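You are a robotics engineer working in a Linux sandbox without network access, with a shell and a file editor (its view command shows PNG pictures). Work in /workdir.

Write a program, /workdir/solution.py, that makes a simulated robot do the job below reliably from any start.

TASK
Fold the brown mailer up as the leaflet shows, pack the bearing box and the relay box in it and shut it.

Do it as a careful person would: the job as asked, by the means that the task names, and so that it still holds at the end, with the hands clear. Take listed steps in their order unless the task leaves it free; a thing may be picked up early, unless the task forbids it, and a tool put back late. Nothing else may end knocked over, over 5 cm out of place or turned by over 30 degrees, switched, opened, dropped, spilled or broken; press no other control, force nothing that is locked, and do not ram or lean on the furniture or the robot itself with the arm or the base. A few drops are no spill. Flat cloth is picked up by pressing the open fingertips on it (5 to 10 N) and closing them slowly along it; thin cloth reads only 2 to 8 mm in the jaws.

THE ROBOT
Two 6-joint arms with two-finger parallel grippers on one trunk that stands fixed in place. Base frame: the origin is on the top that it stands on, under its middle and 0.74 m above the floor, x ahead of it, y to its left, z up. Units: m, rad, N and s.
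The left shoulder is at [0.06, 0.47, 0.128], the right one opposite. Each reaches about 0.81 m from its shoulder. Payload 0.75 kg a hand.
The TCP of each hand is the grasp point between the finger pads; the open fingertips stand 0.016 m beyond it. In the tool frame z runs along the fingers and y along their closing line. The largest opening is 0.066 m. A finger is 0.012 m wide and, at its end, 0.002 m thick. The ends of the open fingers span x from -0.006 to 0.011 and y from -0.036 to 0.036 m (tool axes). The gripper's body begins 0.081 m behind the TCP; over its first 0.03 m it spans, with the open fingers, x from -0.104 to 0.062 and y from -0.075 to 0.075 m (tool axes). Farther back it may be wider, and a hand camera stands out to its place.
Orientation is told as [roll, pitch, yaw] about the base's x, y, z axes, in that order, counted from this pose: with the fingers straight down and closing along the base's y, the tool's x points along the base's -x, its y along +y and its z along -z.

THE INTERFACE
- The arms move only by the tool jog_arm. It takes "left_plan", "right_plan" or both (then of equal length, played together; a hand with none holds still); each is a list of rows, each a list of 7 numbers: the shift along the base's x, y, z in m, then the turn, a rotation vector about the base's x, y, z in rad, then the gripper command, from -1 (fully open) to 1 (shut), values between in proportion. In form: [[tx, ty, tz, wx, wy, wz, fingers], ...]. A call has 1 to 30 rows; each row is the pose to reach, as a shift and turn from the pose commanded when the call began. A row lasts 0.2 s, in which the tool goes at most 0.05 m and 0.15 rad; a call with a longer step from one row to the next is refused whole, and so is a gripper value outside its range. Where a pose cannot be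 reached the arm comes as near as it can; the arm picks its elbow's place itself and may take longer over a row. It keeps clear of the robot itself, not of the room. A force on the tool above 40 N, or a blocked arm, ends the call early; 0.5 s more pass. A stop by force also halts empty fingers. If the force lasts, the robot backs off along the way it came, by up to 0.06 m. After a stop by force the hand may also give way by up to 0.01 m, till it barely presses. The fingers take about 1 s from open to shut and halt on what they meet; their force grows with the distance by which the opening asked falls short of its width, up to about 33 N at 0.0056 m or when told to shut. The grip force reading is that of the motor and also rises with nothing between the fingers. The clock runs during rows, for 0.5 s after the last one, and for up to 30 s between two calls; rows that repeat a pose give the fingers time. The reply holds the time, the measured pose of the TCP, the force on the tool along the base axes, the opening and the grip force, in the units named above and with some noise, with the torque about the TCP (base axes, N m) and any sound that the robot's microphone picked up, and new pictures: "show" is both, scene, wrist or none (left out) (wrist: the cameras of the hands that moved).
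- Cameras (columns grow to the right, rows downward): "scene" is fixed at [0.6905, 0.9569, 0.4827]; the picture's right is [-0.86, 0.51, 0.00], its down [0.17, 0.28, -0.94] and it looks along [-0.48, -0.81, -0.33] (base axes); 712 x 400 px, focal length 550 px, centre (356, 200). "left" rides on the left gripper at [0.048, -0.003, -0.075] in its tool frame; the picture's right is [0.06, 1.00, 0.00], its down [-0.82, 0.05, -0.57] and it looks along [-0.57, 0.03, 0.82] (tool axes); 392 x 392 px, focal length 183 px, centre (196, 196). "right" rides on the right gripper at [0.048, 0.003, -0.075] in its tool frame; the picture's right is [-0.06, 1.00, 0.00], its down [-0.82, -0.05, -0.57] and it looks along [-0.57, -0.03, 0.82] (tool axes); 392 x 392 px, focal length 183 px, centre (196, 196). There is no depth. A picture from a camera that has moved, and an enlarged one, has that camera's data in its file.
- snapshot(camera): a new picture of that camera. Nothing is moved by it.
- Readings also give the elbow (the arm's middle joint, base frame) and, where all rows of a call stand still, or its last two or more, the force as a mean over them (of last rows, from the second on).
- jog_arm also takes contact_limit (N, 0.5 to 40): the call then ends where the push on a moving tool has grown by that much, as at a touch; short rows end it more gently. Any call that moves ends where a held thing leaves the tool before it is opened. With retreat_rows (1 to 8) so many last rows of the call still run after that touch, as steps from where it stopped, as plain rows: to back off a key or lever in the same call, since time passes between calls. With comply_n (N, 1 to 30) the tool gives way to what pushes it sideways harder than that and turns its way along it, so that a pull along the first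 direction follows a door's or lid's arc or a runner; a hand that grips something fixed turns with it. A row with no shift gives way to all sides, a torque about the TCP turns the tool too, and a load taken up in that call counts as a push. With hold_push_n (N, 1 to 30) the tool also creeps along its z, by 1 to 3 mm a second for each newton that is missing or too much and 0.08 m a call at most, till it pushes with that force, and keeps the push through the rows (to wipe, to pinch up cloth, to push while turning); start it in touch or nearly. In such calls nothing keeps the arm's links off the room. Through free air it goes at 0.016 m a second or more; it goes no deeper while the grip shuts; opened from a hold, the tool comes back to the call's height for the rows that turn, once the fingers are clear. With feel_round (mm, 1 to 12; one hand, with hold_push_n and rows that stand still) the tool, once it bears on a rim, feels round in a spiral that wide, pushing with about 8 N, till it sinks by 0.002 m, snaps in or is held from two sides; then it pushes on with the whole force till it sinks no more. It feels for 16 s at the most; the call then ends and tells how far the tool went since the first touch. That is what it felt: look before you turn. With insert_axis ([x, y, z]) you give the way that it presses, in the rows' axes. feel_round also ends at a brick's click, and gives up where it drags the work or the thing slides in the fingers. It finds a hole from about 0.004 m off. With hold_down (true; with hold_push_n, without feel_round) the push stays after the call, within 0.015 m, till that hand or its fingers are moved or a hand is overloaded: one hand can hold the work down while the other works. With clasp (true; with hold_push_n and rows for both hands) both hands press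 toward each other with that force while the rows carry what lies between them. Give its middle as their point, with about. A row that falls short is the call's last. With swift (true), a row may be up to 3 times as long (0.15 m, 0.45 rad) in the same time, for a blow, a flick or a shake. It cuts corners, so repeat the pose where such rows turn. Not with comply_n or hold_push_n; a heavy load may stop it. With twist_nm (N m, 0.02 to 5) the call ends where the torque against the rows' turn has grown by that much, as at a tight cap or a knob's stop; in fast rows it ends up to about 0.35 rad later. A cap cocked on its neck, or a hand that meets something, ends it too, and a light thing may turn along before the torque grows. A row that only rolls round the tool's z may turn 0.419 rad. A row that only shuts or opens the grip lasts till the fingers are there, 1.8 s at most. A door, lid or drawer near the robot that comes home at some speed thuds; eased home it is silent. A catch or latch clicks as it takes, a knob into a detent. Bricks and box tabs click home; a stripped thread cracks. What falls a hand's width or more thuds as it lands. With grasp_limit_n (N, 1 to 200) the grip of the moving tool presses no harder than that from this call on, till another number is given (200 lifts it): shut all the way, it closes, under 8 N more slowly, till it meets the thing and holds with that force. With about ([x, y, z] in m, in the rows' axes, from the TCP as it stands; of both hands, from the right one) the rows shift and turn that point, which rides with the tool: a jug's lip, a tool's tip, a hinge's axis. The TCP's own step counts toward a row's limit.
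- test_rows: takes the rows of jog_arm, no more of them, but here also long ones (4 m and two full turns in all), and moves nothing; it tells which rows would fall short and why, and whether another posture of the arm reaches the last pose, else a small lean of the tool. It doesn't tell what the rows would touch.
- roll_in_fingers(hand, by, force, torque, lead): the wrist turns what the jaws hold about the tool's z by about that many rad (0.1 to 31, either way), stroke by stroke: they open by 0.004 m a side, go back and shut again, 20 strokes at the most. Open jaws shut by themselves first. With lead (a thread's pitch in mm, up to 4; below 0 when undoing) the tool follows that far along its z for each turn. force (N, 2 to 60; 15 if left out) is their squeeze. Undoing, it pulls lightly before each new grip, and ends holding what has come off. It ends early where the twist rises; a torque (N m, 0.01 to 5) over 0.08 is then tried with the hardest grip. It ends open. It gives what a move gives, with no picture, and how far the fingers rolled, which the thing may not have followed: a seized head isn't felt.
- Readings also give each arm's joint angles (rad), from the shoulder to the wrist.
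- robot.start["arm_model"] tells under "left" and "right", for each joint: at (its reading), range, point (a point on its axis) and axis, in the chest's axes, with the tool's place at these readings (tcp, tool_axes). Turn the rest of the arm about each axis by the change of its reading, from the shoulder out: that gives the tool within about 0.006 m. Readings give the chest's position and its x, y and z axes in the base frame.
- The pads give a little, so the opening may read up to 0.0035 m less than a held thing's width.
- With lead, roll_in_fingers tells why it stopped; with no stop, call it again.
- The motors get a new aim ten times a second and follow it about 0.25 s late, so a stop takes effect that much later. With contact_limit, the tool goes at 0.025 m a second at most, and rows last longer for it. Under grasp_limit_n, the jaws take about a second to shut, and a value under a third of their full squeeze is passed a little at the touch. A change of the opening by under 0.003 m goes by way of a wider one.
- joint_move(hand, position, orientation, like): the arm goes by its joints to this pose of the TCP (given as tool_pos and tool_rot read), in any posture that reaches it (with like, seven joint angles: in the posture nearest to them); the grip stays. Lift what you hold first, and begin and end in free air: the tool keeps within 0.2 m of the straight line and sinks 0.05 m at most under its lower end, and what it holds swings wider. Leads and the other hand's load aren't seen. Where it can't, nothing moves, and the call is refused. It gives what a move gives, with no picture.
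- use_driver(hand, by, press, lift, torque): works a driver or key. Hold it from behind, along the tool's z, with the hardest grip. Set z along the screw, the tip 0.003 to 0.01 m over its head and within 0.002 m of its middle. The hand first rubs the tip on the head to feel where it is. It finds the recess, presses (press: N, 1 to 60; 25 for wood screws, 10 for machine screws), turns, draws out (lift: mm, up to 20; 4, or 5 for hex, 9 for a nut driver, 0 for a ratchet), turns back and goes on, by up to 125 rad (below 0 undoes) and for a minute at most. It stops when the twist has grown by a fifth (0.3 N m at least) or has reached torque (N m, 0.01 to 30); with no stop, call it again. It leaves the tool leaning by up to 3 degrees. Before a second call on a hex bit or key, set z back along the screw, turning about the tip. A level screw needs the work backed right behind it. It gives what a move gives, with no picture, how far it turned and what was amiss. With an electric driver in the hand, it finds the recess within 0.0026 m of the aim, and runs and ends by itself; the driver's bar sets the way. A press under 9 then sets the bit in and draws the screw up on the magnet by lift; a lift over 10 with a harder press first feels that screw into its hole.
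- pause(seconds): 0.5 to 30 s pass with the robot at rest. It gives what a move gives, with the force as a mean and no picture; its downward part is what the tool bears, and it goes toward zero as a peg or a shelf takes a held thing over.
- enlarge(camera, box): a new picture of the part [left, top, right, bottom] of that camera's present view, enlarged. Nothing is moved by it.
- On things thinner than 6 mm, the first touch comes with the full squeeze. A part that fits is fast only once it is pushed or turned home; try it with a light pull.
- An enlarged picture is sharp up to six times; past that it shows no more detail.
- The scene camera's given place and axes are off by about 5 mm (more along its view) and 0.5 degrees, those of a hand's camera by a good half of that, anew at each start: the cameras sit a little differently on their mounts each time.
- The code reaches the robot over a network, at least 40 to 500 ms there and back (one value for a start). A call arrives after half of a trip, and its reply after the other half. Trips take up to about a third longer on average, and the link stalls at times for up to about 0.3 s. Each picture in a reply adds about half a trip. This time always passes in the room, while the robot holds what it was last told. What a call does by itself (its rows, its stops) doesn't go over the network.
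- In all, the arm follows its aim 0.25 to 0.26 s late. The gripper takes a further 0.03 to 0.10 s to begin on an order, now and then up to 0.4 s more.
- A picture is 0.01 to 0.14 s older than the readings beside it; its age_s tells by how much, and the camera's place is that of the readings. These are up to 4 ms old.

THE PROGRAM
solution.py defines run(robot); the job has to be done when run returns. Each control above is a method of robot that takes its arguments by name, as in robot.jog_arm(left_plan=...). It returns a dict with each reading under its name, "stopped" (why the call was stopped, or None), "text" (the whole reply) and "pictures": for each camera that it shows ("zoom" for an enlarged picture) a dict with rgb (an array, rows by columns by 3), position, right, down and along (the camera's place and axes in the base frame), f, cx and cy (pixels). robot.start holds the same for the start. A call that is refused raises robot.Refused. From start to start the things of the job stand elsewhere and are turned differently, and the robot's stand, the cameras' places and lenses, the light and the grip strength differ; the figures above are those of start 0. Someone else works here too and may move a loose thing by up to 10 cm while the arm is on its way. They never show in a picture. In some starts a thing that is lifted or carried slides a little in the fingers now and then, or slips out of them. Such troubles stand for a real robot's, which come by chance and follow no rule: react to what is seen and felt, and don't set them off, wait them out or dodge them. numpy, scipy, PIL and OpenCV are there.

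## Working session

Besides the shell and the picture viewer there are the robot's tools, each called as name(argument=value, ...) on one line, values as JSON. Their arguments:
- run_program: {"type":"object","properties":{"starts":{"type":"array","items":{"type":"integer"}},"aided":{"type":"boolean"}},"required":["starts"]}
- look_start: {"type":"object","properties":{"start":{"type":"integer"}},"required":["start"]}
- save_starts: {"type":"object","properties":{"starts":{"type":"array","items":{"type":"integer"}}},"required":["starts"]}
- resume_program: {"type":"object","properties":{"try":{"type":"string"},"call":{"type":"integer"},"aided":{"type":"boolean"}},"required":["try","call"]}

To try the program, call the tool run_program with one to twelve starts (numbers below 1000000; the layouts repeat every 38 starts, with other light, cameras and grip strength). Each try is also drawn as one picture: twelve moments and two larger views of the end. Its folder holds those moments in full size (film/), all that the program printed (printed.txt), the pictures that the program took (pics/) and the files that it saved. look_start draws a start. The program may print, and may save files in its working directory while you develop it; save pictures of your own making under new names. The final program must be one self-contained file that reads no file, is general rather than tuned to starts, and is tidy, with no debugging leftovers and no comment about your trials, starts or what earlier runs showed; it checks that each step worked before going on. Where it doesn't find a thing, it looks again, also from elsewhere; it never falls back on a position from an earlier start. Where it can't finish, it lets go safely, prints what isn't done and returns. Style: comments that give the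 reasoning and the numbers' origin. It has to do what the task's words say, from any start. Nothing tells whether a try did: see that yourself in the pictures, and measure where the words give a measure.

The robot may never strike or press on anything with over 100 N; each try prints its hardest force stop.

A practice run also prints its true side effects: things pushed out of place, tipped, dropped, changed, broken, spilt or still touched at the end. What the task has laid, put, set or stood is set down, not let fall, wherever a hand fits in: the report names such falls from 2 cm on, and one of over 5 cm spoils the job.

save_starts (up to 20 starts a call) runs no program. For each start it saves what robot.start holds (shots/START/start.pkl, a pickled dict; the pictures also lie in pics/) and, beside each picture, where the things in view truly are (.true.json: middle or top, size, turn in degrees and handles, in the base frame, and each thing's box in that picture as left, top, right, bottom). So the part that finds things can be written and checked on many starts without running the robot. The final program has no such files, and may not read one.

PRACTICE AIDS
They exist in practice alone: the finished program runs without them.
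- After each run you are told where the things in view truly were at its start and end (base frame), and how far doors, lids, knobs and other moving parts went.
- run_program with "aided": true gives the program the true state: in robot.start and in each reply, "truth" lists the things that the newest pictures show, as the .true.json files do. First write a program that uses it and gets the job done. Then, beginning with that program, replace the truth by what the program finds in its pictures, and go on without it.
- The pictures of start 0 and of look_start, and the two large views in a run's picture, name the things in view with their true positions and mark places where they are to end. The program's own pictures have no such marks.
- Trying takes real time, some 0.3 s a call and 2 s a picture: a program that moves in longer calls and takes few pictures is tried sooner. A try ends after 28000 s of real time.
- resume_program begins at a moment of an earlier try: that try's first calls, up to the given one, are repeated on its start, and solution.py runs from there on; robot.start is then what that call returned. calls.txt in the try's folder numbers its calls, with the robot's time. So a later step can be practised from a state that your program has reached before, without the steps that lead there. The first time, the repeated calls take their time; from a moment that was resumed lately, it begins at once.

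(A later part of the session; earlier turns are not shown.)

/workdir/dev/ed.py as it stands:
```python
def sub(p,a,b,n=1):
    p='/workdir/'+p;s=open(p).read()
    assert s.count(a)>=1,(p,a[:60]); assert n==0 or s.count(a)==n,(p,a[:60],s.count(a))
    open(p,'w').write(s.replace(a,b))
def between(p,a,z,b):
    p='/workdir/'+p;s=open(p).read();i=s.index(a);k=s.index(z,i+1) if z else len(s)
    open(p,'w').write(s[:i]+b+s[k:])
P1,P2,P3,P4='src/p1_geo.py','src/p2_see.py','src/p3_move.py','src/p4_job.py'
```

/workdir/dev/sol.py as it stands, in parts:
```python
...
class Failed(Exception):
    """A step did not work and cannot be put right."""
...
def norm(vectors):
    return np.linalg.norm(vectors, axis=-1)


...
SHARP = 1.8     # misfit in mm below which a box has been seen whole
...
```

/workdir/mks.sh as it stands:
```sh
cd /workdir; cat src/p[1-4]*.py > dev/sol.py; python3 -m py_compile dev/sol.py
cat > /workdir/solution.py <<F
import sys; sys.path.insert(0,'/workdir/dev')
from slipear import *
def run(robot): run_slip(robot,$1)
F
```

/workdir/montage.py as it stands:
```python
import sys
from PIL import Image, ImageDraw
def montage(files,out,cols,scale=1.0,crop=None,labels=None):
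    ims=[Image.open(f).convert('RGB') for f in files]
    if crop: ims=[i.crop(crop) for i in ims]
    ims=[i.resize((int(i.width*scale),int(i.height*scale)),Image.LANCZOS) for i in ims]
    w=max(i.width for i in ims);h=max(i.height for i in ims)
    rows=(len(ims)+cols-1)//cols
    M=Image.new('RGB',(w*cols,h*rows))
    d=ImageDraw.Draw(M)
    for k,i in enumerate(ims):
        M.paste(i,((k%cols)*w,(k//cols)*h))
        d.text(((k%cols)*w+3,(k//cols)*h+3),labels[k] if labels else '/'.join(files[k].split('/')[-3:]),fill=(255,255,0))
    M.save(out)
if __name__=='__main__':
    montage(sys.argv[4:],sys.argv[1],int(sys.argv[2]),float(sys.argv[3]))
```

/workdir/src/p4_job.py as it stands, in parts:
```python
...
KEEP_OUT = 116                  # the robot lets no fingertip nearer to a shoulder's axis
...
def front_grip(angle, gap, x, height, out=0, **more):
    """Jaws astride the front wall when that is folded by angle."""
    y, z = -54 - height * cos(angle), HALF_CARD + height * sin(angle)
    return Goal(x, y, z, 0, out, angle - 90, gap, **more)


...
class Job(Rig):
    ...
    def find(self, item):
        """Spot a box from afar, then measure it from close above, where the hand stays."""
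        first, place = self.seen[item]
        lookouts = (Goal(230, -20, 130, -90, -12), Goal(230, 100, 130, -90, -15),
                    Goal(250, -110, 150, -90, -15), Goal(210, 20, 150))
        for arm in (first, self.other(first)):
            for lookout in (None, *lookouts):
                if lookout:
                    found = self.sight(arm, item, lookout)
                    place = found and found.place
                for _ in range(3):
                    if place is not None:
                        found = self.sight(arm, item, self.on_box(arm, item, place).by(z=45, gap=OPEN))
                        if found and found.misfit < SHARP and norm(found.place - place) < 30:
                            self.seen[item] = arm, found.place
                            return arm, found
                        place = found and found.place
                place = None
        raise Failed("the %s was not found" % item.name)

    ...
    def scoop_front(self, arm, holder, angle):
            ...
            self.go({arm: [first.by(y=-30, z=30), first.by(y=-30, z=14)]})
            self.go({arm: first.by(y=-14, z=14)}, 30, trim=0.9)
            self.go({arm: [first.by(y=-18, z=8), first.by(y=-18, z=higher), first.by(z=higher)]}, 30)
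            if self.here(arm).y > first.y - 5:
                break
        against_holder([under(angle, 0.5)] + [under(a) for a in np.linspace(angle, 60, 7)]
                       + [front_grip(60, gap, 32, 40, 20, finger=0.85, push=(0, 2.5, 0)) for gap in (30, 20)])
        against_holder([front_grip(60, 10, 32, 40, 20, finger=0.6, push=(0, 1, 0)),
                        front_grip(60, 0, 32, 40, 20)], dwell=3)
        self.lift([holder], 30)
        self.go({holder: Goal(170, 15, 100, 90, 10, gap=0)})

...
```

run_program(starts=[7604,7610,92,3824,7618,7622], aided=true)

```text
start 7604: the program ran to its end; ended at 178 s after 102 calls; force stops 0; side effects: none; picture: runs/117_start7604/film.png
truly, at the start (base frame, m): brown mailer middle [0.229, -0.033, 0.002], turned 63.0 degrees; bearing box middle [0.037, -0.208, 0.008], turned 58.0 degrees; brown mailer inside top [0.225, -0.032, 0.003], turned 63.0 degrees; relay box middle [0.181, 0.291, 0.009], turned -88.0 degrees; brown mailer right inner wall middle [0.314, 0.134, 0.002], turned to 0.0 degrees (shut 90.0, open 0.0); brown mailer right wall top middle [0.299, 0.106, 0.002], turned to 0.0 degrees (shut 90.0, open 0.0); brown mailer right outer wall middle [0.285, 0.076, 0.002], turned to -0.0 degrees (shut 90.0, open 0.0); brown mailer right front ear middle [0.354, 0.031, 0.002], turned to -0.0 degrees (shut 90.0, open 0.0); brown mailer right back ear middle [0.207, 0.105, 0.002], turned to 0.0 degrees (shut 90.0, open 0.0); brown mailer front wall middle [0.303, -0.071, 0.002], turned to 0.0 degrees (shut 90.0, open 0.0); brown mailer left front ear middle [0.251, -0.172, 0.002], turned to -0.0 degrees (shut 90.0, open 0.0); brown mailer left outer wall middle [0.173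, -0.143, 0.002], turned to -0.0 degrees (shut 90.0, open 0.0); brown mailer right lid wing middle [0.128, 0.134, 0.002], turned to 0.0 degrees (shut 90.0, open 0.0); brown mailer back wall middle [0.154, 0.004, 0.002], turned to -0.0 degrees (shut 90.0, open 0.0); brown mailer left wall top middle [0.159, -0.172, 0.002], turned to 0.0 degrees (shut 90.0, open 0.0); brown mailer left inner wall middle [0.144, -0.201, 0.002], turned to 0.0 degrees (shut 90.0, open 0.0)
truly, at the end (base frame, m): brown mailer middle [0.232, 0.003, 0.002], turned 89.0 degrees; bearing box middle [0.037, -0.208, 0.008], turned 58.0 degrees; brown mailer inside top [0.228, 0.003, 0.003], turned 89.0 degrees; relay box middle [0.181, 0.291, 0.009], turned -88.0 degrees; brown mailer left front ear middle [0.29, -0.111, 0.03], turned to -10.7 degrees (shut 90.0, open 0.0); brown mailer right wall top middle [0.234, 0.159, 0.002], turned to 0.4 degrees (shut 90.0, open 0.0); brown mailer left wall top middle [0.23, -0.153, 0.002], turned to 0.8 degrees (shut 90.0, open 0.0); brown mailer right front ear middle [0.293, 0.115, 0.03], turned to -10.7 degrees (shut 90.0, open 0.0); brown mailer left inner wall middle [0.229, -0.185, 0.003], turned to -0.0 degrees (shut 90.0, open 0.0); brown mailer right inner wall middle [0.235, 0.191, 0.002], turned to -0.0 degrees (shut 90.0, open 0.0); brown mailer right outer wall middle [0.234, 0.126, 0.002], turned to -0.1 degrees (shut 90.0, open 0.0); brown mailer left outer wall middle [0.23, -0.12, 0.002], turned to 0.7 degrees (shut 90.0, open 0.0); brown mailer right back ear middle [0.152, 0.118, 0.002], turned to 0.5 degrees (shut 90.0, open 0.0); brown mailer left back ear middle [0.148, -0.109, 0.002], turned to 1.3 degrees (shut 90.0, open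 0.0); brown mailer front wall middle [0.287, 0.002, 0.031], turned to 87.5 degrees (shut 90.0, open 0.0); brown mailer right lid wing middle [0.068, 0.109, 0.002], turned to 0.4 degrees (shut 90.0, open 0.0)
truly, parts that move: brown mailer right inner wall turns from 90 (shut) to 0 (open) degrees: 0 at the start, 0 to 0 on the way, -0 at the end; brown mailer right wall top turns from 90 (shut) to 0 (open) degrees: 0 at the start, 0 to 0.5 on the way, 0.4 at the end; brown mailer right outer wall turns from 90 (shut) to 0 (open) degrees: -0 at the start, -0.1 to 0.7 on the way, -0.1 at the end; brown mailer right front ear turns from 90 (shut) to 0 (open) degrees: -0 at the start, -23.5 to -0 on the way, -10.7 at the end; brown mailer right back ear turns from 90 (shut) to 0 (open) degrees: 0 at the start, 0 to 0.5 on the way, 0.5 at the end; brown mailer front wall turns from 90 (shut) to 0 (open) degrees: 0 at the start, 0 to 146.5 on the way, 87.5 at the end; brown mailer left front ear turns from 90 (shut) to 0 (open) degrees: -0 at the start, -23.5 to 0.1 on the way, -10.7 at the end; brown mailer left outer wall turns from 90 (shut) to 0 (open) degrees: -0 at the start, -0.1 to 0.7 on the way, 0.7 at the end

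start 7610: the program ran to its end; ended at 68 s after 40 calls; force stops 0; side effects: none; picture: runs/117_start7610/film.png
truly, at the start (base frame, m): brown mailer middle [0.227, -0.049, 0.002], turned 66.0 degrees; bearing box middle [0.149, -0.353, 0.008], turned -23.0 degrees; brown mailer inside top [0.224, -0.048, 0.003], turned 66.0 degrees; relay box middle [0.131, 0.211, 0.009], turned 179.0 degrees; brown mailer right front ear middle [0.349, 0.021, 0.002], turned to -0.0 degrees (shut 90.0, open 0.0); brown mailer right outer wall middle [0.277, 0.063, 0.002], turned to -0.0 degrees (shut 90.0, open 0.0); brown mailer right wall top middle [0.291, 0.093, 0.002], turned to 0.0 degrees (shut 90.0, open 0.0); brown mailer right inner wall middle [0.304, 0.123, 0.002], turned to 0.0 degrees (shut 90.0, open 0.0); brown mailer front wall middle [0.304, -0.083, 0.002], turned to 0.0 degrees (shut 90.0, open 0.0); brown mailer right back ear middle [0.198, 0.088, 0.002], turned to 0.0 degrees (shut 90.0, open 0.0); brown mailer back wall middle [0.151, -0.015, 0.002], turned to -0.0 degrees (shut 90.0, open 0.0); brown mailer left front ear middle [0.256, -0.186, 0.002], turned to -0.0 degrees (shut 90.0, open 0.0); brown mailer left outer wall middle [0.178, -0.162, 0.002], turned to -0.0 degrees (shut 90.0, open 0.0); brown mailer left wall top middle [0.164, -0.192, 0.002], turned to 0.0 degrees (shut 90.0, open 0.0); brown mailer left inner wall middle [0.151, -0.221, 0.002], turned to 0.0 degrees (shut 90.0, open 0.0); brown mailer right lid wing middle [0.118, 0.113, 0.002], turned to 0.0 degrees (shut 90.0, open 0.0)
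truly, at the end (base frame, m): brown mailer middle [0.227, -0.049, 0.002], turned 66.0 degrees; bearing box middle [0.118, -0.44, 0.008], turned -24.0 degrees; brown mailer inside top [0.224, -0.048, 0.003], turned 66.0 degrees; relay box middle [0.131, 0.211, 0.009], turned 179.0 degrees; brown mailer right back ear middle [0.198, 0.088, 0.002], turned to 0.0 degrees (shut 90.0, open 0.0); brown mailer right inner wall middle [0.304, 0.123, 0.002], turned to 0.0 degrees (shut 90.0, open 0.0); brown mailer right wall top middle [0.291, 0.093, 0.002], turned to 0.0 degrees (shut 90.0, open 0.0); brown mailer right lid wing middle [0.118, 0.113, 0.002], turned to 0.0 degrees (shut 90.0, open 0.0); brown mailer right outer wall middle [0.277, 0.063, 0.002], turned to -0.0 degrees (shut 90.0, open 0.0); brown mailer left inner wall middle [0.151, -0.221, 0.002], turned to 0.0 degrees (shut 90.0, open 0.0); brown mailer back wall middle [0.151, -0.015, 0.002], turned to -0.0 degrees (shut 90.0, open 0.0); brown mailer right front ear middle [0.349, 0.021, 0.002], turned to -0.0 degrees (shut 90.0, open 0.0); brown mailer left wall top middle [0.164, -0.192, 0.002], turned to 0.0 degrees (shut 90.0, open 0.0); brown mailer lid middle [0.076, 0.018, 0.002], turned to -0.0 degrees (shut 90.0, open 0.0); brown mailer left front ear middle [0.256, -0.186, 0.002], turned to -0.0 degrees (shut 90.0, open 0.0); brown mailer left outer wall middle [0.178, -0.162, 0.002], turned to -0.0 degrees (shut 90.0, open 0.0)
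truly, parts that move: brown mailer right front ear turns from 90 (shut) to 0 (open) degrees: -0 at the start, -0 to -0 on the way, -0 at the end; brown mailer right outer wall turns from 90 (shut) to 0 (open) degrees: -0 at the start, -0 to -0 on the way, -0 at the end; brown mailer right wall top turns from 90 (shut) to 0 (open) degrees: 0 at the start, 0 to 0 on the way, 0 at the end; brown mailer right inner wall turns from 90 (shut) to 0 (open) degrees: 0 at the start, 0 to 0 on the way, 0 at the end; brown mailer front wall turns from 90 (shut) to 0 (open) degrees: 0 at the start, 0 to 0 on the way, 0 at the end; brown mailer right back ear turns from 90 (shut) to 0 (open) degrees: 0 at the start, 0 to 0 on the way, 0 at the end; brown mailer back wall turns from 90 (shut) to 0 (open) degrees: -0 at the start, -0 to -0 on the way, -0 at the end; brown mailer left front ear turns from 90 (shut) to 0 (open) degrees: -0 at the start, -0 to -0 on the way, -0 at the end

start 92: the program ran to its end; ended at 161 s after 92 calls; force stops 0; side effects: none; picture: runs/117_start92/film.png
truly, at the start (base frame, m): brown mailer middle [0.236, -0.043, 0.002], turned 66.0 degrees; bearing box middle [0.094, -0.321, 0.008], turned -148.0 degrees; brown mailer inside top [0.233, -0.041, 0.003], turned 66.0 degrees; relay box middle [0.011, 0.209, 0.009], turned -40.0 degrees; brown mailer right front ear middle [0.358, 0.027, 0.002], turned to -0.0 degrees (shut 90.0, open 0.0); brown mailer right outer wall middle [0.287, 0.069, 0.002], turned to -0.0 degrees (shut 90.0, open 0.0); brown mailer right wall top middle [0.301, 0.099, 0.002], turned to 0.0 degrees (shut 90.0, open 0.0); brown mailer right inner wall middle [0.314, 0.128, 0.002], turned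 to 0.0 degrees (shut 90.0, open 0.0); brown mailer front wall middle [0.312, -0.077, 0.002], turned to 0.0 degrees (shut 90.0, open 0.0); brown mailer right back ear middle [0.209, 0.095, 0.002], turned to 0.0 degrees (shut 90.0, open 0.0); brown mailer back wall middle [0.16, -0.008, 0.002], turned to -0.0 degrees (shut 90.0, open 0.0); brown mailer left front ear middle [0.264, -0.18, 0.002], turned to -0.0 degrees (shut 90.0, open 0.0); brown mailer right lid wing middle [0.128, 0.12, 0.002], turned to 0.0 degrees (shut 90.0, open 0.0); brown mailer left outer wall middle [0.185, -0.155, 0.002], turned to -0.0 degrees (shut 90.0, open 0.0); brown mailer lid middle [0.086, 0.026, 0.002], turned to -0.0 degrees (shut 90.0, open 0.0); brown mailer left back ear middle [0.115, -0.112, 0.002], turned to 0.0 degrees (shut 90.0, open 0.0)
truly, at the end (base frame, m): brown mailer middle [0.246, 0.0, 0.002], turned 86.0 degrees; bearing box middle [0.094, -0.321, 0.008], turned -148.0 degrees; brown mailer inside top [0.242, 0.001, 0.003], turned 86.0 degrees; relay box middle [0.011, 0.209, 0.009], turned -40.0 degrees; brown mailer left wall top middle [0.235, -0.155, 0.002], turned to 0.8 degrees (shut 90.0, open 0.0); brown mailer left inner wall middle [0.233, -0.187, 0.002], turned to -0.0 degrees (shut 90.0, open 0.0); brown mailer left front ear middle [0.298, -0.116, 0.03], turned to -14.4 degrees (shut 90.0, open 0.0); brown mailer right wall top middle [0.256, 0.156, 0.002], turned to 0.4 degrees (shut 90.0, open 0.0); brown mailer left outer wall middle [0.238, -0.122, 0.002], turned to 0.2 degrees (shut 90.0, open 0.0); brown mailer right inner wall middle [0.258, 0.188, 0.002], turned to -0.0 degrees (shut 90.0, open 0.0); brown mailer right outer wall middle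 [0.254, 0.123, 0.002], turned to 0.1 degrees (shut 90.0, open 0.0); brown mailer right front ear middle [0.313, 0.109, 0.03], turned to -14.4 degrees (shut 90.0, open 0.0); brown mailer right back ear middle [0.171, 0.119, 0.002], turned to 0.3 degrees (shut 90.0, open 0.0); brown mailer left back ear middle [0.156, -0.108, 0.002], turned to 0.9 degrees (shut 90.0, open 0.0); brown mailer right lid wing middle [0.087, 0.114, 0.002], turned to 0.3 degrees (shut 90.0, open 0.0); brown mailer front wall middle [0.3, -0.003, 0.031], turned to 89.0 degrees (shut 90.0, open 0.0)
truly, parts that move: brown mailer right front ear turns from 90 (shut) to 0 (open) degrees: -0 at the start, -29.9 to -0 on the way, -14.4 at the end; brown mailer right outer wall turns from 90 (shut) to 0 (open) degrees: -0 at the start, -0.1 to 0.3 on the way, 0.1 at the end; brown mailer right wall top turns from 90 (shut) to 0 (open) degrees: 0 at the start, 0 to 0.4 on the way, 0.4 at the end; brown mailer right inner wall turns from 90 (shut) to 0 (open) degrees: 0 at the start, 0 to 0 on the way, -0 at the end; brown mailer front wall turns from 90 (shut) to 0 (open) degrees: 0 at the start, 0 to 148.9 on the way, 89 at the end; brown mailer right back ear turns from 90 (shut) to 0 (open) degrees: 0 at the start, 0 to 0.3 on the way, 0.3 at the end; brown mailer back wall turns from 90 (shut) to 0 (open) degrees: -0 at the start, -0 to 0.2 on the way, -0 at the end; brown mailer left front ear turns from 90 (shut) to 0 (open) degrees: -0 at the start, -29.9 to 0.1 on the way, -14.4 at the end

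start 3824: the program ran to its end; ended at 208 s after 104 calls; force stops 0; side effects: none; picture: runs/117_start3824/film.png
truly, at the start (base frame, m): brown mailer middle [0.215, 0.056, 0.002], turned 81.0 degrees; bearing box middle [0.029, -0.282, 0.008], turned -16.0 degrees; brown mailer inside top [0.211, 0.057, 0.003], turned 81.0 degrees; relay box middle [0.172, 0.332, 0.009], turned 53.0 degrees; brown mailer left front ear middle [0.278, -0.069, 0.002], turned to -0.0 degrees (shut 90.0, open 0.0); brown mailer front wall middle [0.297, 0.043, 0.002], turned to 0.0 degrees (shut 90.0, open 0.0); brown mailer right inner wall middle [0.245, 0.242, 0.002], turned to 0.0 degrees (shut 90.0, open 0.0); brown mailer right wall top middle [0.24, 0.21, 0.002], turned to 0.0 degrees (shut 90.0, open 0.0); brown mailer right front ear middle [0.314, 0.156, 0.002], turned to -0.0 degrees (shut 90.0, open 0.0); brown mailer left outer wall middle [0.196, -0.065, 0.002], turned to -0.0 degrees (shut 90.0, open 0.0); brown mailer right outer wall middle [0.235, 0.178, 0.002], turned to -0.0 degrees (shut 90.0, open 0.0); brown mailer left wall top middle [0.191, -0.098, 0.002], turned to 0.0 degrees (shut 90.0, open 0.0); brown mailer left inner wall middle [0.186, -0.129, 0.002], turned to 0.0 degrees (shut 90.0, open 0.0); brown mailer right back ear middle [0.152, 0.181, 0.002], turned to 0.0 degrees (shut 90.0, open 0.0); brown mailer left back ear middle [0.116, -0.043, 0.002], turned to 0.0 degrees (shut 90.0, open 0.0); brown mailer back wall middle [0.133, 0.07, 0.002], turned to -0.0 degrees (shut 90.0, open 0.0)
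truly, at the end (base frame, m): brown mailer middle [0.222, 0.004, 0.002], turned 87.0 degrees; bearing box middle [0.029, -0.282, 0.008], turned -16.0 degrees; brown mailer inside top [0.218, 0.004, 0.003], turned 87.0 degrees; relay box middle [0.172, 0.332, 0.009], turned 53.0 degrees; brown mailer left front ear middle [0.278, -0.112, 0.03], turned to -15.7 degrees (shut 90.0, open 0.0); brown mailer left wall top middle [0.215, -0.152, 0.002], turned to 0.3 degrees (shut 90.0, open 0.0); brown mailer right front ear middle [0.288, 0.114, 0.03], turned to -15.7 degrees (shut 90.0, open 0.0); brown mailer right wall top middle [0.23, 0.16, 0.002], turned to 0.9 degrees (shut 90.0, open 0.0); brown mailer left inner wall middle [0.214, -0.184, 0.002], turned to -0.0 degrees (shut 90.0, open 0.0); brown mailer right inner wall middle [0.231, 0.192, 0.002], turned to -0.0 degrees (shut 90.0, open 0.0); brown mailer right outer wall middle [0.228, 0.127, 0.002], turned to 0.0 degrees (shut 90.0, open 0.0); brown mailer left outer wall middle [0.217, -0.119, 0.002], turned to 0.3 degrees (shut 90.0, open 0.0); brown mailer right back ear middle [0.146, 0.121, 0.002], turned to 0.3 degrees (shut 90.0, open 0.0); brown mailer left back ear middle [0.135, -0.106, 0.002], turned to 1.2 degrees (shut 90.0, open 0.0); brown mailer front wall middle [0.277, 0.001, 0.031], turned to 89.3 degrees (shut 90.0, open 0.0); brown mailer right lid wing middle [0.061, 0.115, 0.002], turned to 0.3 degrees (shut 90.0, open 0.0)
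truly, parts that move: brown mailer left front ear turns from 90 (shut) to 0 (open) degrees: -0 at the start, -32.1 to -0 on the way, -15.7 at the end; brown mailer front wall turns from 90 (shut) to 0 (open) degrees: 0 at the start, 0 to 149.4 on the way, 89.3 at the end; brown mailer right inner wall turns from 90 (shut) to 0 (open) degrees: 0 at the start, 0 to 0 on the way, -0 at the end; brown mailer right wall top turns from 90 (shut) to 0 (open) degrees: 0 at the start, 0 to 1.1 on the way, 0.9 at the end; brown mailer right front ear turns from 90 (shut) to 0 (open) degrees: -0 at the start, -32.1 to 0.1 on the way, -15.7 at the end; brown mailer left outer wall turns from 90 (shut) to 0 (open) degrees: -0 at the start, -0 to 0.3 on the way, 0.3 at the end; brown mailer right outer wall turns from 90 (shut) to 0 (open) degrees: -0 at the start, -0 to 0.4 on the way, 0 at the end; brown mailer left wall top turns from 90 (shut) to 0 (open) degrees: 0 at the start, 0 to 0.3 on the way, 0.3 at the end

start 7618: the program ran to its end; ended at 212 s after 107 calls; force stops 0; side effects: none; picture: runs/117_start7618/film.png
truly, at the start (base frame, m): brown mailer middle [0.132, 0.017, 0.002], turned 103.0 degrees; bearing box middle [0.0, -0.206, 0.008], turned -62.0 degrees; brown mailer inside top [0.128, 0.016, 0.003], turned 103.0 degrees; relay box middle [0.006, 0.328, 0.009], turned -145.0 degrees; brown mailer left front ear middle [0.237, -0.075, 0.002], turned to -0.0 degrees (shut 90.0, open 0.0); brown mailer front wall middle [0.213, 0.036, 0.002], turned to 0.0 degrees (shut 90.0, open 0.0); brown mailer left outer wall middle [0.159, -0.103, 0.002], turned to -0.0 degrees (shut 90.0, open 0.0); brown mailer left wall top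 middle [0.167, -0.135, 0.002], turned to 0.0 degrees (shut 90.0, open 0.0); brown mailer left inner wall middle [0.174, -0.166, 0.002], turned to 0.0 degrees (shut 90.0, open 0.0); brown mailer right front ear middle [0.186, 0.146, 0.002], turned to -0.0 degrees (shut 90.0, open 0.0); brown mailer left back ear middle [0.077, -0.112, 0.002], turned to 0.0 degrees (shut 90.0, open 0.0); brown mailer right outer wall middle [0.104, 0.137, 0.002], turned to -0.0 degrees (shut 90.0, open 0.0); brown mailer back wall middle [0.05, -0.002, 0.002], turned to -0.0 degrees (shut 90.0, open 0.0); brown mailer right inner wall middle [0.089, 0.2, 0.002], turned to 0.0 degrees (shut 90.0, open 0.0); brown mailer right wall top middle [0.097, 0.169, 0.002], turned to 0.0 degrees (shut 90.0, open 0.0); brown mailer right back ear middle [0.026, 0.109, 0.002], turned to 0.0 degrees (shut 90.0, open 0.0)
truly, at the end (base frame, m): brown mailer middle [0.22, -0.003, 0.002], turned 90.0 degrees; bearing box middle [0.0, -0.206, 0.008], turned -62.0 degrees; brown mailer inside top [0.216, -0.003, 0.003], turned 90.0 degrees; relay box middle [0.006, 0.328, 0.009], turned -145.0 degrees; brown mailer left front ear middle [0.282, -0.116, 0.03], turned to -17.4 degrees (shut 90.0, open 0.0); brown mailer right front ear middle [0.282, 0.109, 0.03], turned to -17.4 degrees (shut 90.0, open 0.0); brown mailer left wall top middle [0.22, -0.159, 0.002], turned to 0.6 degrees (shut 90.0, open 0.0); brown mailer right wall top middle [0.22, 0.153, 0.002], turned to 0.8 degrees (shut 90.0, open 0.0); brown mailer left inner wall middle [0.22, -0.191, 0.002], turned to -0.0 degrees (shut 90.0, open 0.0); brown mailer right inner wall middle [0.22, 0.185, 0.002], turned to -0.0 degrees (shut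 90.0, open 0.0); brown mailer left outer wall middle [0.22, -0.126, 0.002], turned to 0.0 degrees (shut 90.0, open 0.0); brown mailer right outer wall middle [0.22, 0.12, 0.002], turned to 0.1 degrees (shut 90.0, open 0.0); brown mailer left back ear middle [0.138, -0.117, 0.002], turned to 0.1 degrees (shut 90.0, open 0.0); brown mailer right back ear middle [0.138, 0.11, 0.002], turned to 0.2 degrees (shut 90.0, open 0.0); brown mailer front wall middle [0.275, -0.003, 0.031], turned to 89.7 degrees (shut 90.0, open 0.0); brown mailer left lid wing middle [0.054, -0.107, 0.002], turned to 0.1 degrees (shut 90.0, open 0.0)
truly, parts that move: brown mailer left front ear turns from 90 (shut) to 0 (open) degrees: -0 at the start, -35 to -0 on the way, -17.4 at the end; brown mailer front wall turns from 90 (shut) to 0 (open) degrees: 0 at the start, 0 to 150.1 on the way, 89.7 at the end; brown mailer left outer wall turns from 90 (shut) to 0 (open) degrees: -0 at the start, -0.1 to 0.1 on the way, 0 at the end; brown mailer left wall top turns from 90 (shut) to 0 (open) degrees: 0 at the start, 0 to 0.6 on the way, 0.6 at the end; brown mailer left inner wall turns from 90 (shut) to 0 (open) degrees: 0 at the start, 0 to 0 on the way, -0 at the end; brown mailer right front ear turns from 90 (shut) to 0 (open) degrees: -0 at the start, -35 to 0.1 on the way, -17.4 at the end; brown mailer left back ear turns from 90 (shut) to 0 (open) degrees: 0 at the start, 0 to 0.1 on the way, 0.1 at the end; brown mailer right outer wall turns from 90 (shut) to 0 (open) degrees: -0 at the start, -0.1 to 0.3 on the way, 0.1 at the end

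start 7622: the program ran to its end; ended at 208 s after 120 calls; force stops 0; side effects: none; picture: runs/117_start7622/film.png
truly, at the start (base frame, m): brown mailer middle [0.297, 0.073, 0.002], turned 86.0 degrees; bearing box middle [0.1, -0.18, 0.008], turned 107.0 degrees; brown mailer inside top [0.293, 0.073, 0.003], turned 86.0 degrees; relay box middle [0.008, 0.225, 0.009], turned 177.0 degrees; brown mailer left front ear middle [0.37, -0.047, 0.002], turned to -0.0 degrees (shut 90.0, open 0.0); brown mailer left wall top middle [0.285, -0.083, 0.002], turned to 0.0 degrees (shut 90.0, open 0.0); brown mailer left outer wall middle [0.287, -0.05, 0.002], turned to -0.0 degrees (shut 90.0, open 0.0); brown mailer left inner wall middle [0.282, -0.115, 0.002], turned to 0.0 degrees (shut 90.0, open 0.0); brown mailer left back ear middle [0.206, -0.034, 0.002], turned to 0.0 degrees (shut 90.0, open 0.0); brown mailer front wall middle [0.379, 0.066, 0.002], turned to 0.0 degrees (shut 90.0, open 0.0); brown mailer back wall middle [0.213, 0.079, 0.002], turned to -0.0 degrees (shut 90.0, open 0.0); brown mailer right inner wall middle [0.311, 0.26, 0.002], turned to 0.0 degrees (shut 90.0, open 0.0); brown mailer left lid wing middle [0.123, -0.018, 0.002], turned to 0.0 degrees (shut 90.0, open 0.0); brown mailer right wall top middle [0.308, 0.228, 0.002], turned to 0.0 degrees (shut 90.0, open 0.0); brown mailer right front ear middle [0.387, 0.18, 0.002], turned to -0.0 degrees (shut 90.0, open 0.0); brown mailer right outer wall middle [0.306, 0.195, 0.002], turned to -0.0 degrees (shut 90.0, open 0.0)
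truly, at the end (base frame, m): brown mailer middle [0.213, -0.005, 0.002], turned 90.0 degrees; bearing box middle [0.101, -0.252, 0.008], turned 107.0 degrees; brown mailer inside top [0.209, -0.005, 0.003], turned 90.0 degrees; relay box middle [0.008, 0.225, 0.009], turned 177.0 degrees; brown mailer left front ear middle [0.275, -0.117, 0.03], turned to -15.6 degrees (shut 90.0, open 0.0); brown mailer right front ear middle [0.273, 0.109, 0.03], turned to -15.6 degrees (shut 90.0, open 0.0); brown mailer left wall top middle [0.215, -0.16, 0.002], turned to 0.6 degrees (shut 90.0, open 0.0); brown mailer left inner wall middle [0.215, -0.193, 0.002], turned to -0.0 degrees (shut 90.0, open 0.0); brown mailer left outer wall middle [0.214, -0.128, 0.002], turned to 0.0 degrees (shut 90.0, open 0.0); brown mailer right wall top middle [0.212, 0.151, 0.002], turned to 0.6 degrees (shut 90.0, open 0.0); brown mailer right inner wall middle [0.212, 0.184, 0.002], turned to -0.0 degrees (shut 90.0, open 0.0); brown mailer right outer wall middle [0.212, 0.118, 0.002], turned to 0.2 degrees (shut 90.0, open 0.0); brown mailer left back ear middle [0.132, -0.119, 0.002], turned to 0.1 degrees (shut 90.0, open 0.0); brown mailer right back ear middle [0.13, 0.108, 0.002], turned to 0.3 degrees (shut 90.0, open 0.0); brown mailer front wall middle [0.268, -0.004, 0.031], turned to 89.3 degrees (shut 90.0, open 0.0); brown mailer back wall middle [0.13, -0.005, 0.002], turned to -0.0 degrees (shut 90.0, open 0.0)
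truly, parts that move: brown mailer left front ear turns from 90 (shut) to 0 (open) degrees: -0 at the start, -31.8 to 0.1 on the way, -15.6 at the end; brown mailer left wall top turns from 90 (shut) to 0 (open) degrees: 0 at the start, 0 to 0.6 on the way, 0.6 at the end; brown mailer left outer wall turns from 90 (shut) to 0 (open) degrees: -0 at the start, -0.1 to 0.1 on the way, 0 at the end; brown mailer left inner wall turns from 90 (shut) to 0 (open) degrees: 0 at the start, 0 to 0 on the way, -0 at the end; brown mailer left back ear turns from 90 (shut) to 0 (open) degrees: 0 at the start, 0 to 0.1 on the way, 0.1 at the end; brown mailer front wall turns from 90 (shut) to 0 (open) degrees: 0 at the start, 0 to 149.4 on the way, 89.3 at the end; brown mailer back wall turns from 90 (shut) to 0 (open) degrees: -0 at the start, -0 to 0.2 on the way, -0 at the end; brown mailer right inner wall turns from 90 (shut) to 0 (open) degrees: 0 at the start, 0 to 0 on the way, -0 at the end
```

```bash
cd /workdir && cat src/p[1-4]*.py > solution.py; for f in runs/117_*; do echo $f; tail -n +2 $f/out.txt | cut -c1-200; grep -a -B1 -A0 "scoop_front" $f/log.txt | grep -a " +\[\|^look" | sed "s/fold_front:[0-9]*.//; s/ -\[.*|//" | cut -c1-150; done
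```

```text
runs/117_start3824
ok0@24 ok1@51 ok2@103 DONE t=208
look 84 q0.54 0s M(224 5 87) front=18 err(-0.5 -0.3 0.5) 
85 scoop_front:1241 +[  80 -100   70] e[0 0 0] F[6 7 0] w40 
89 scoop_front:1246 +[  33 -135   25] e[1 0 2] F[4 4 3] w36 | 
90 scoop_front:1247 +[  31 -120   20] e[-1  0 -3] F[-15 -16  -3] w36 | 
91 scoop_front:1248 +[  32 -105    8] e[ 0  1 -1] F[-13 -14  -5] w36 | 
92 scoop_front:1251/against_holder:1237 +[ 34 -70  40] e[2 4 3] F[11  8 -2] w20 front=64
93 scoop_front:1253/against_holder:1237 +[ 35 -74  38] e[3 0 2] F[13 12  0] w2 front=59
runs/117_start7604
ok0@24 ok1@60 ok2@101 DONE t=178
look 82 q0.59 0s M(231 2 89) front=22 err(0.9 1.3 -0.9) 
83 scoop_front:1241 +[  80 -101   73] e[ 0 -1  3] F[ 7 10  0] w40 
87 scoop_front:1246 +[  33 -132   26] e[1 1 3] F[5 6 4] w36 | 
88 scoop_front:1247 +[  31 -116   20] e[-1  0 -3] F[-14 -16  -4] w36 | 
89 scoop_front:1248 +[  32 -101    8] e[ 0  1 -1] F[-14 -14  -5] w36 | 
90 scoop_front:1251/against_holder:1237 +[ 35 -71  37] e[3 3 1] F[11 10 -4] w20 front=60 dM(-0 2 2) t0
91 scoop_front:1253/against_holder:1237 +[ 34 -73  38] e[2 1 2] F[11 13  0] w2 
runs/117_start7610
ok0@24   !! 31 find:994/sight:979 ['right hand out of reach, approached as far as the arm can: row 1 (row 1: the arm would mee']
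  !! 35 find:994/sight:979 ['right hand out of reach, approached as far as the arm can: row 27 (row 27: the arm would m']
  !! 37 find:994/sight:979 ['right hand out of reach, approached as far as the arm can: row 1 (row 1: the arm would mee']
  !! 39 find:994/sight:979 ['right hand out of reach, approached as far as the arm can: row 1 (row 1: the arm would mee']
FAILED 1 bring it between the arms 39 Failed('the hands keep being stopped')
runs/117_start7618
ok0@24 ok1@61 ok2@106 DONE t=211
look 87 q0.57 0s M(209 -2 91)  err(-1.2 -0.1 -0.4) 
88 scoop_front:1241 +[  80 -100   74] e[0 0 4] F[6 8 0] w41 
92 scoop_front:1246 +[  34 -138   21] e[ 2  2 -1] F[10 11  2] w36 | 
93 scoop_front:1247 +[  31 -121   19] e[-1  3 -3] F[-13 -13  -4] w36 | 
94 scoop_front:1248 +[  31 -111   10] e[-1 -1  2] F[-13 -13  -4] w36 | 
95 scoop_front:1251/against_holder:1237 +[ 34 -76  41] e[ 2 -2  5] F[9 5 0] w21 front=57 dM(-1 3 1) t0
96 scoop_front:1253/against_holder:1237 +[ 33 -77  41] e[ 1 -3  5] F[9 8 2] w3 
runs/117_start7622
ok0@24 ok1@67 ok2@119 DONE t=208
look 100 q0.57 0s M(208 1 91) front=10 err(0.1 -0.3 -0.4) 
101 scoop_front:1241 +[  79 -101   70] e[-1 -1  0] F[9 8 0] w40 
105 scoop_front:1246 +[  33 -140   22] e[1 2 1] F[7 9 3] w36 | 
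106 scoop_front:1247 +[  33 -122   17] e[ 1  3 -4] F[-14 -14  -4] w36 | 
107 scoop_front:1248 +[  32 -111    7] e[0 0 0] F[-13 -13  -5] w36 | 
108 scoop_front:1251/against_holder:1237 +[ 35 -78  42] e[ 3 -4  6] F[8 4 0] w21 front=58
109 scoop_front:1253/against_holder:1237 +[ 35 -79  42] e[ 3 -5  6] F[12  9  2] w3 
runs/117_start92
ok0@24 ok1@50 ok2@91 DONE t=161
look 72 q0.53 0s M(242 0 88) front=15 err(-0.0 1.5 0.6) 
73 scoop_front:1241 +[  81 -101   71] e[ 1 -1  1] F[ 9  9 -1] w40 
77 scoop_front:1246 +[  34 -139   24] e[2 0 1] F[1 1 2] w36 | 
78 scoop_front:1247 +[  32 -122   20] e[ 0  1 -3] F[-17 -18  -4] w36 | 
79 scoop_front:1248 +[  33 -109    9] e[ 1 -1  0] F[-15 -18  -3] w36 | 
80 scoop_front:1251/against_holder:1237 +[ 33 -74  39] e[1 0 3] F[13 11 -1] w21 front=57 dM(1 3 2) t0
81 scoop_front:1253/against_holder:1237 +[ 33 -74  39] e[1 0 3] F[15 15  1] w2 
```

```bash
cd /workdir && sed -n '/== 1/,$p' runs/117_start7610/log.txt | cut -c1-170; python3 montage.py /tmp/m.png 4 1 $(ls runs/117_start7610/pics/*_right.png | tail -7) runs/117_start7610/film/11_*
```

```text
== 1 bring it between the arms
25 find:990/sight:979 -[162 -72 131] e[1 0 1] F[ 6  1 -6] w66 | 
item 26 beari m5.4 [ 150.4 -358. ] -19 err [-2.6 -0.8] 4 [0.149, -0.353, 0.008] 
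27 find:994/sight:979 -[302 -53  64] e[0 0 1] F[-2  0  5] w66 | 
item 28 beari m7.8 [ 124.6 -431.8] 158 err [0.7 6.3] 2 [0.12, -0.434, 0.008] 
29 find:994/sight:979 -[356 -83  63] e[ 0 -1  0] F[-2 -2  5] w66 | 
item 30 beari m8.0 [ 117.  -444.6] 67 err [-4.9 -0.5] 1 [0.118, -0.44, 0.008] 
31 find:994/sight:979 -[358 -83  62] e[-6  9 -1] F[-3  0  1] w66 |  !!
item 32 beari m7.9 [ 117.2 -444.6] 67 err [-4.8 -0.5] 1 [0.118, -0.44, 0.008] 
33 find:990/sight:979 -[211  39 130] e[0 1 0] F[ 0  0 -7] w66 | 
item 34 beari m7.8 [ 119.9 -447.7] 153 err [-2.1 -3.6] -3 [0.118, -0.44, 0.008] 
35 find:994/sight:979 -[369 -97  78] e[ 0  0 15] F[-2 -3  5] w66 |  !!
item 36 beari m7.8 [ 117.1 -443.9] -24 err [-4.8  0.2] 0 [0.118, -0.44, 0.008] 
37 find:994/sight:979 -[369 -97  77] e[ 6 -6 14] F[-2 -2  5] w66 |  !!
item 38 beari m7.9 [ 116.7 -443.9] 66 err [-5.2  0.2] 0 [0.118, -0.44, 0.008] 
39 find:994/sight:979 -[369 -97  77] e[ 6 -6 14] F[-1 -2  5] w66 |  !!
```

View /tmp/m.png

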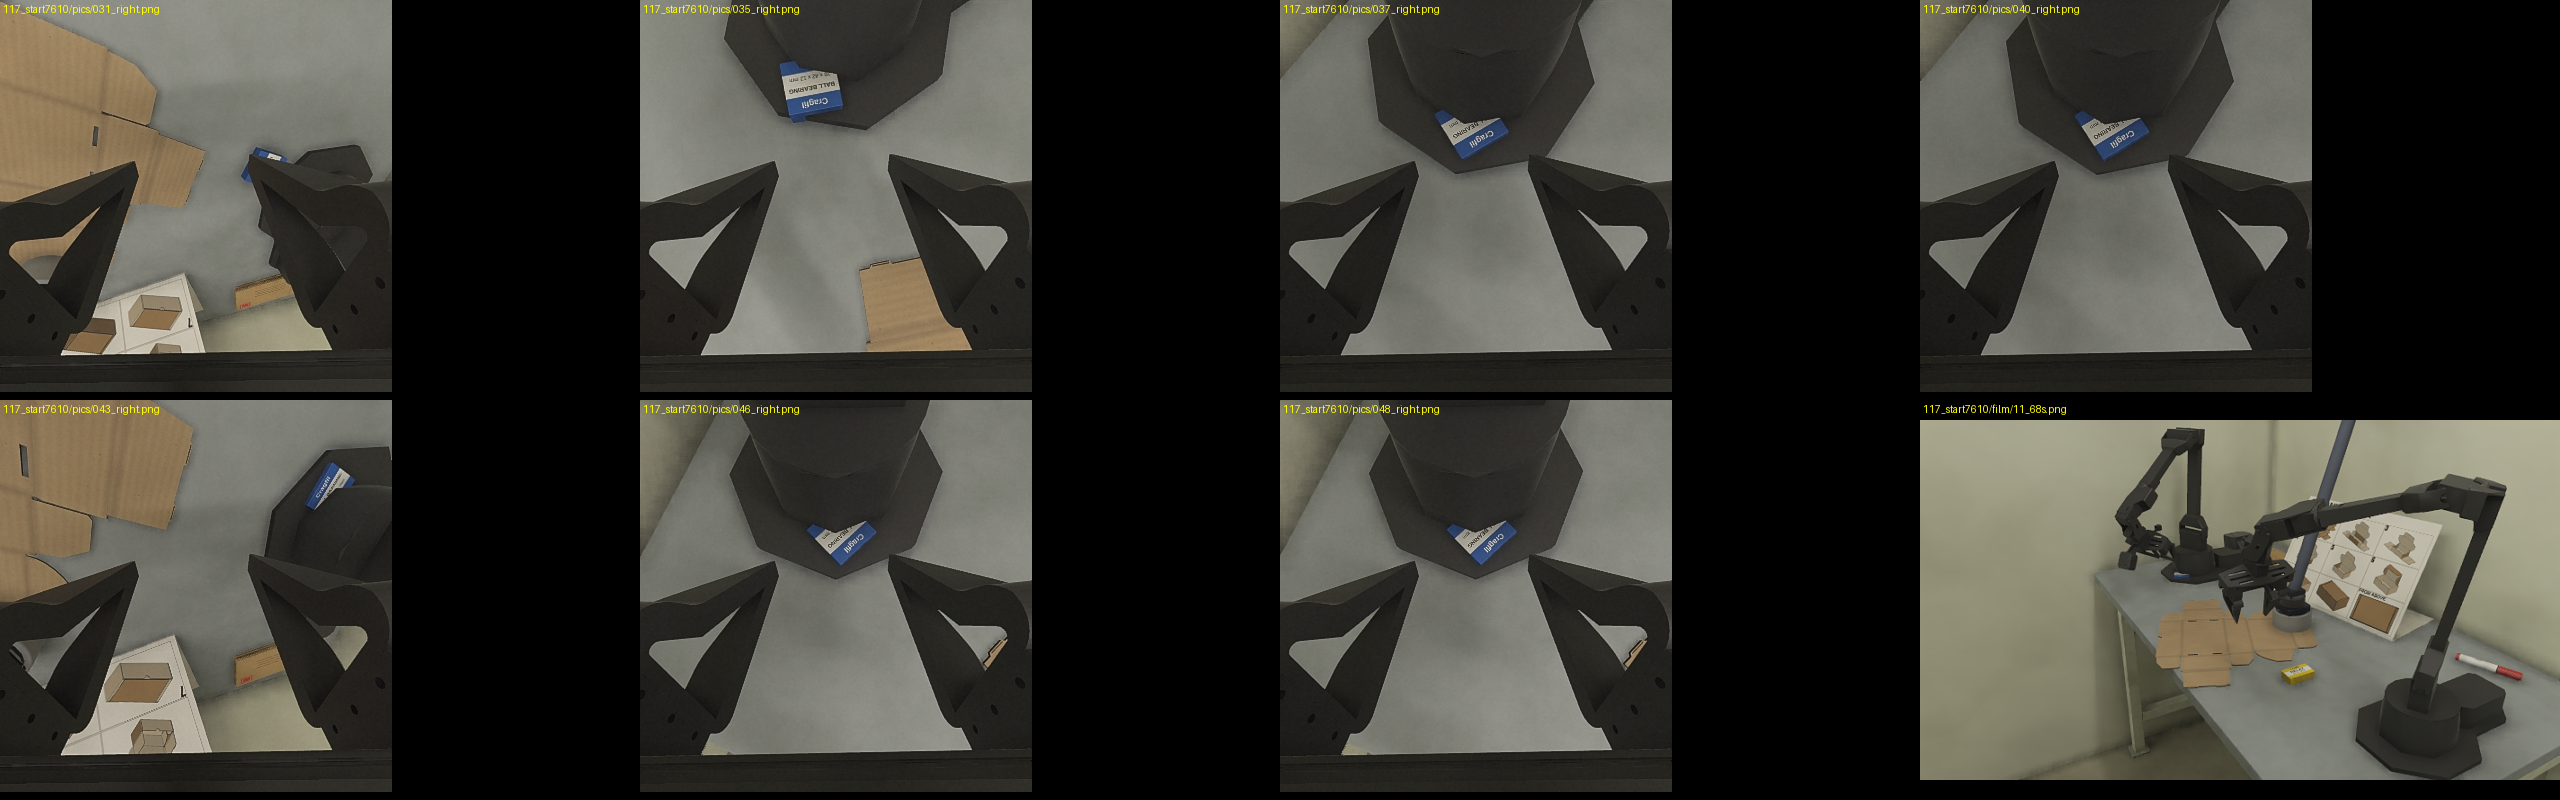

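```bash
cd /workdir && python3 - <<'E'
import sys; sys.path.insert(0,'dev')
from ed import *
sub(P4,"""                        front_grip(60, 0, 32, 40, 20)], dwell=3)
""","""                        front_grip(60, 0, 32, 40, 20)], dwell=3, trim=1)
""")
sub(P4,"""                        if found and found.misfit < SHARP and norm(found.place - place) < 30:
""","""                        if found and norm(found.place - arm.points[0, :2]) < KEEP_OUT - 36:  # half a diagonal
                            raise Failed("the %s lies out of reach at an arm's base" % item.name)
                        if found and found.misfit < SHARP and norm(found.place - place) < 30:
""")
E
cat dev/slipear.py; cat runs/091_start3818/out.txt | tail -4 | cut -c1-200; sh mks.sh "'091_start3818',{1:(0,14)},5"
```

```text
"""Stand-in for an ear that slides: the right hand's grip is eased in one chosen swing."""
from h import *
import h
def run_slip(robot,src,which,last=5,gap=5):
    count=[0];g0=Dev.go
    def go_(s,plans,*a,**k):
        if sys._getframe(1).f_code.co_name=='swing':
            count[0]+=1
            if count[0] in which:
                n=which[count[0]]
                plans={**plans,s.right:[g.but(gap=gap) if n[0]<=i<n[1] else g for i,g in enumerate(plans[s.right])]}
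        return g0(s,plans,*a,**k)
    Dev.go=go_
    h.go(robot,src=src,first=5,last=last)
cal [-8.3  2. ] 0.2 [  3  -4  14 -29  27 -26] [-3.   0.1  0.2] [  8  -8  12 -10  14  20] [-1.3 -0.5 -1. ]
ok0@24 ok1@59 ok2@101 ok3@149 ok4@197 ok5@219 DONE t=444
```

resume_program(try="091_start3818", call=197, aided=true)

```text
start 3818: the program ran to its end; ended at 484 s after 34 calls; force stops 0; side effects: spares mailer left back ear is still touched; picture: runs/118_start3818/film.png
truly, at the start (base frame, m): brown mailer middle [0.132, 0.017, 0.002], turned 103.0 degrees; bearing box middle [0.0, -0.206, 0.008], turned -62.0 degrees; brown mailer inside top [0.128, 0.016, 0.003], turned 103.0 degrees; relay box middle [0.006, 0.328, 0.009], turned -145.0 degrees; brown mailer front wall middle [0.213, 0.036, 0.002], turned to 0.0 degrees (shut 90.0, open 0.0); brown mailer left front ear middle [0.237, -0.075, 0.002], turned to -0.0 degrees (shut 90.0, open 0.0); brown mailer left outer wall middle [0.159, -0.103, 0.002], turned to -0.0 degrees (shut 90.0, open 0.0); brown mailer right front ear middle [0.186, 0.146, 0.002], turned to -0.0 degrees (shut 90.0, open 0.0); brown mailer left wall top middle [0.167, -0.135, 0.002], turned to 0.0 degrees (shut 90.0, open 0.0); brown mailer left inner wall middle [0.174, -0.166, 0.002], turned to 0.0 degrees (shut 90.0, open 0.0); brown mailer right outer wall middle [0.104, 0.137, 0.002], turned to -0.0 degrees (shut 90.0, open 0.0); brown mailer back wall middle [0.05, -0.002, 0.002], turned to -0.0 degrees (shut 90.0, open 0.0); brown mailer left back ear middle [0.077, -0.112, 0.002], turned to 0.0 degrees (shut 90.0, open 0.0); brown mailer right wall top middle [0.097, 0.169, 0.002], turned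 to 0.0 degrees (shut 90.0, open 0.0); brown mailer right inner wall middle [0.089, 0.2, 0.002], turned to 0.0 degrees (shut 90.0, open 0.0); brown mailer right back ear middle [0.026, 0.109, 0.002], turned to 0.0 degrees (shut 90.0, open 0.0)
truly, at the end (base frame, m): brown mailer middle [0.187, 0.003, 0.002], turned 93.0 degrees; bearing box middle [0.0, -0.206, 0.008], turned -62.0 degrees; brown mailer inside top [0.183, 0.003, 0.003], turned 93.0 degrees; relay box middle [0.006, 0.328, 0.009], turned -145.0 degrees; brown mailer left back ear middle [0.163, -0.089, 0.029], turned to 88.6 degrees (shut 90.0, open 0.0); brown mailer left front ear middle [0.223, -0.083, 0.03], turned to 94.2 degrees (shut 90.0, open 0.0); brown mailer left outer wall middle [0.193, -0.12, 0.002], turned to 0.1 degrees (shut 90.0, open 0.0); brown mailer left lid wing middle [0.144, -0.103, 0.113], turned to 0.8 degrees (shut 90.0, open 0.0); brown mailer left wall top middle [0.195, -0.152, 0.002], turned to 1.0 degrees (shut 90.0, open 0.0); brown mailer back wall middle [0.135, 0.001, 0.031], turned to 92.6 degrees (shut 90.0, open 0.0); brown mailer left inner wall middle [0.197, -0.184, 0.009], turned to 14.2 degrees (shut 90.0, open 0.0); brown mailer right lid wing middle [0.134, 0.104, 0.113], turned to 0.5 degrees (shut 90.0, open 0.0); brown mailer lid middle [0.139, 0.001, 0.113], turned to 0.6 degrees (shut 90.0, open 0.0); brown mailer front wall middle [0.242, 0.006, 0.031], turned to 88.7 degrees (shut 90.0, open 0.0); brown mailer right front ear middle [0.214, 0.094, 0.03], turned to 92.4 degrees (shut 90.0, open 0.0); brown mailer right inner wall middle [0.178, 0.19, 0.01], turned to 14.7 degrees (shut 90.0, open 0.0)
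truly, parts that move: brown mailer front wall turns from 90 (shut) to 0 (open) degrees: 0 at the start, 0 to 92.5 on the way, 88.7 at the end; brown mailer left front ear turns from 90 (shut) to 0 (open) degrees: -0 at the start, -0 to 94.3 on the way, 94.2 at the end; brown mailer left outer wall turns from 90 (shut) to 0 (open) degrees: -0 at the start, -0 to 0.1 on the way, 0.1 at the end; brown mailer right front ear turns from 90 (shut) to 0 (open) degrees: -0 at the start, -0 to 92.5 on the way, 92.4 at the end; brown mailer left wall top turns from 90 (shut) to 0 (open) degrees: 0 at the start, 0 to 1.1 on the way, 1 at the end; brown mailer left inner wall turns from 90 (shut) to 0 (open) degrees: 0 at the start, 0 to 14.2 on the way, 14.2 at the end; brown mailer right outer wall turns from 90 (shut) to 0 (open) degrees: -0 at the start, -0 to 0.2 on the way, 0.2 at the end; brown mailer back wall turns from 90 (shut) to 0 (open) degrees: -0 at the start, -0 to 92.6 on the way, 92.6 at the end
```

```bash
cd /workdir && sh mks.sh "'091_start3818',{2:(14,40)},5"
```

```text
(no output)
```

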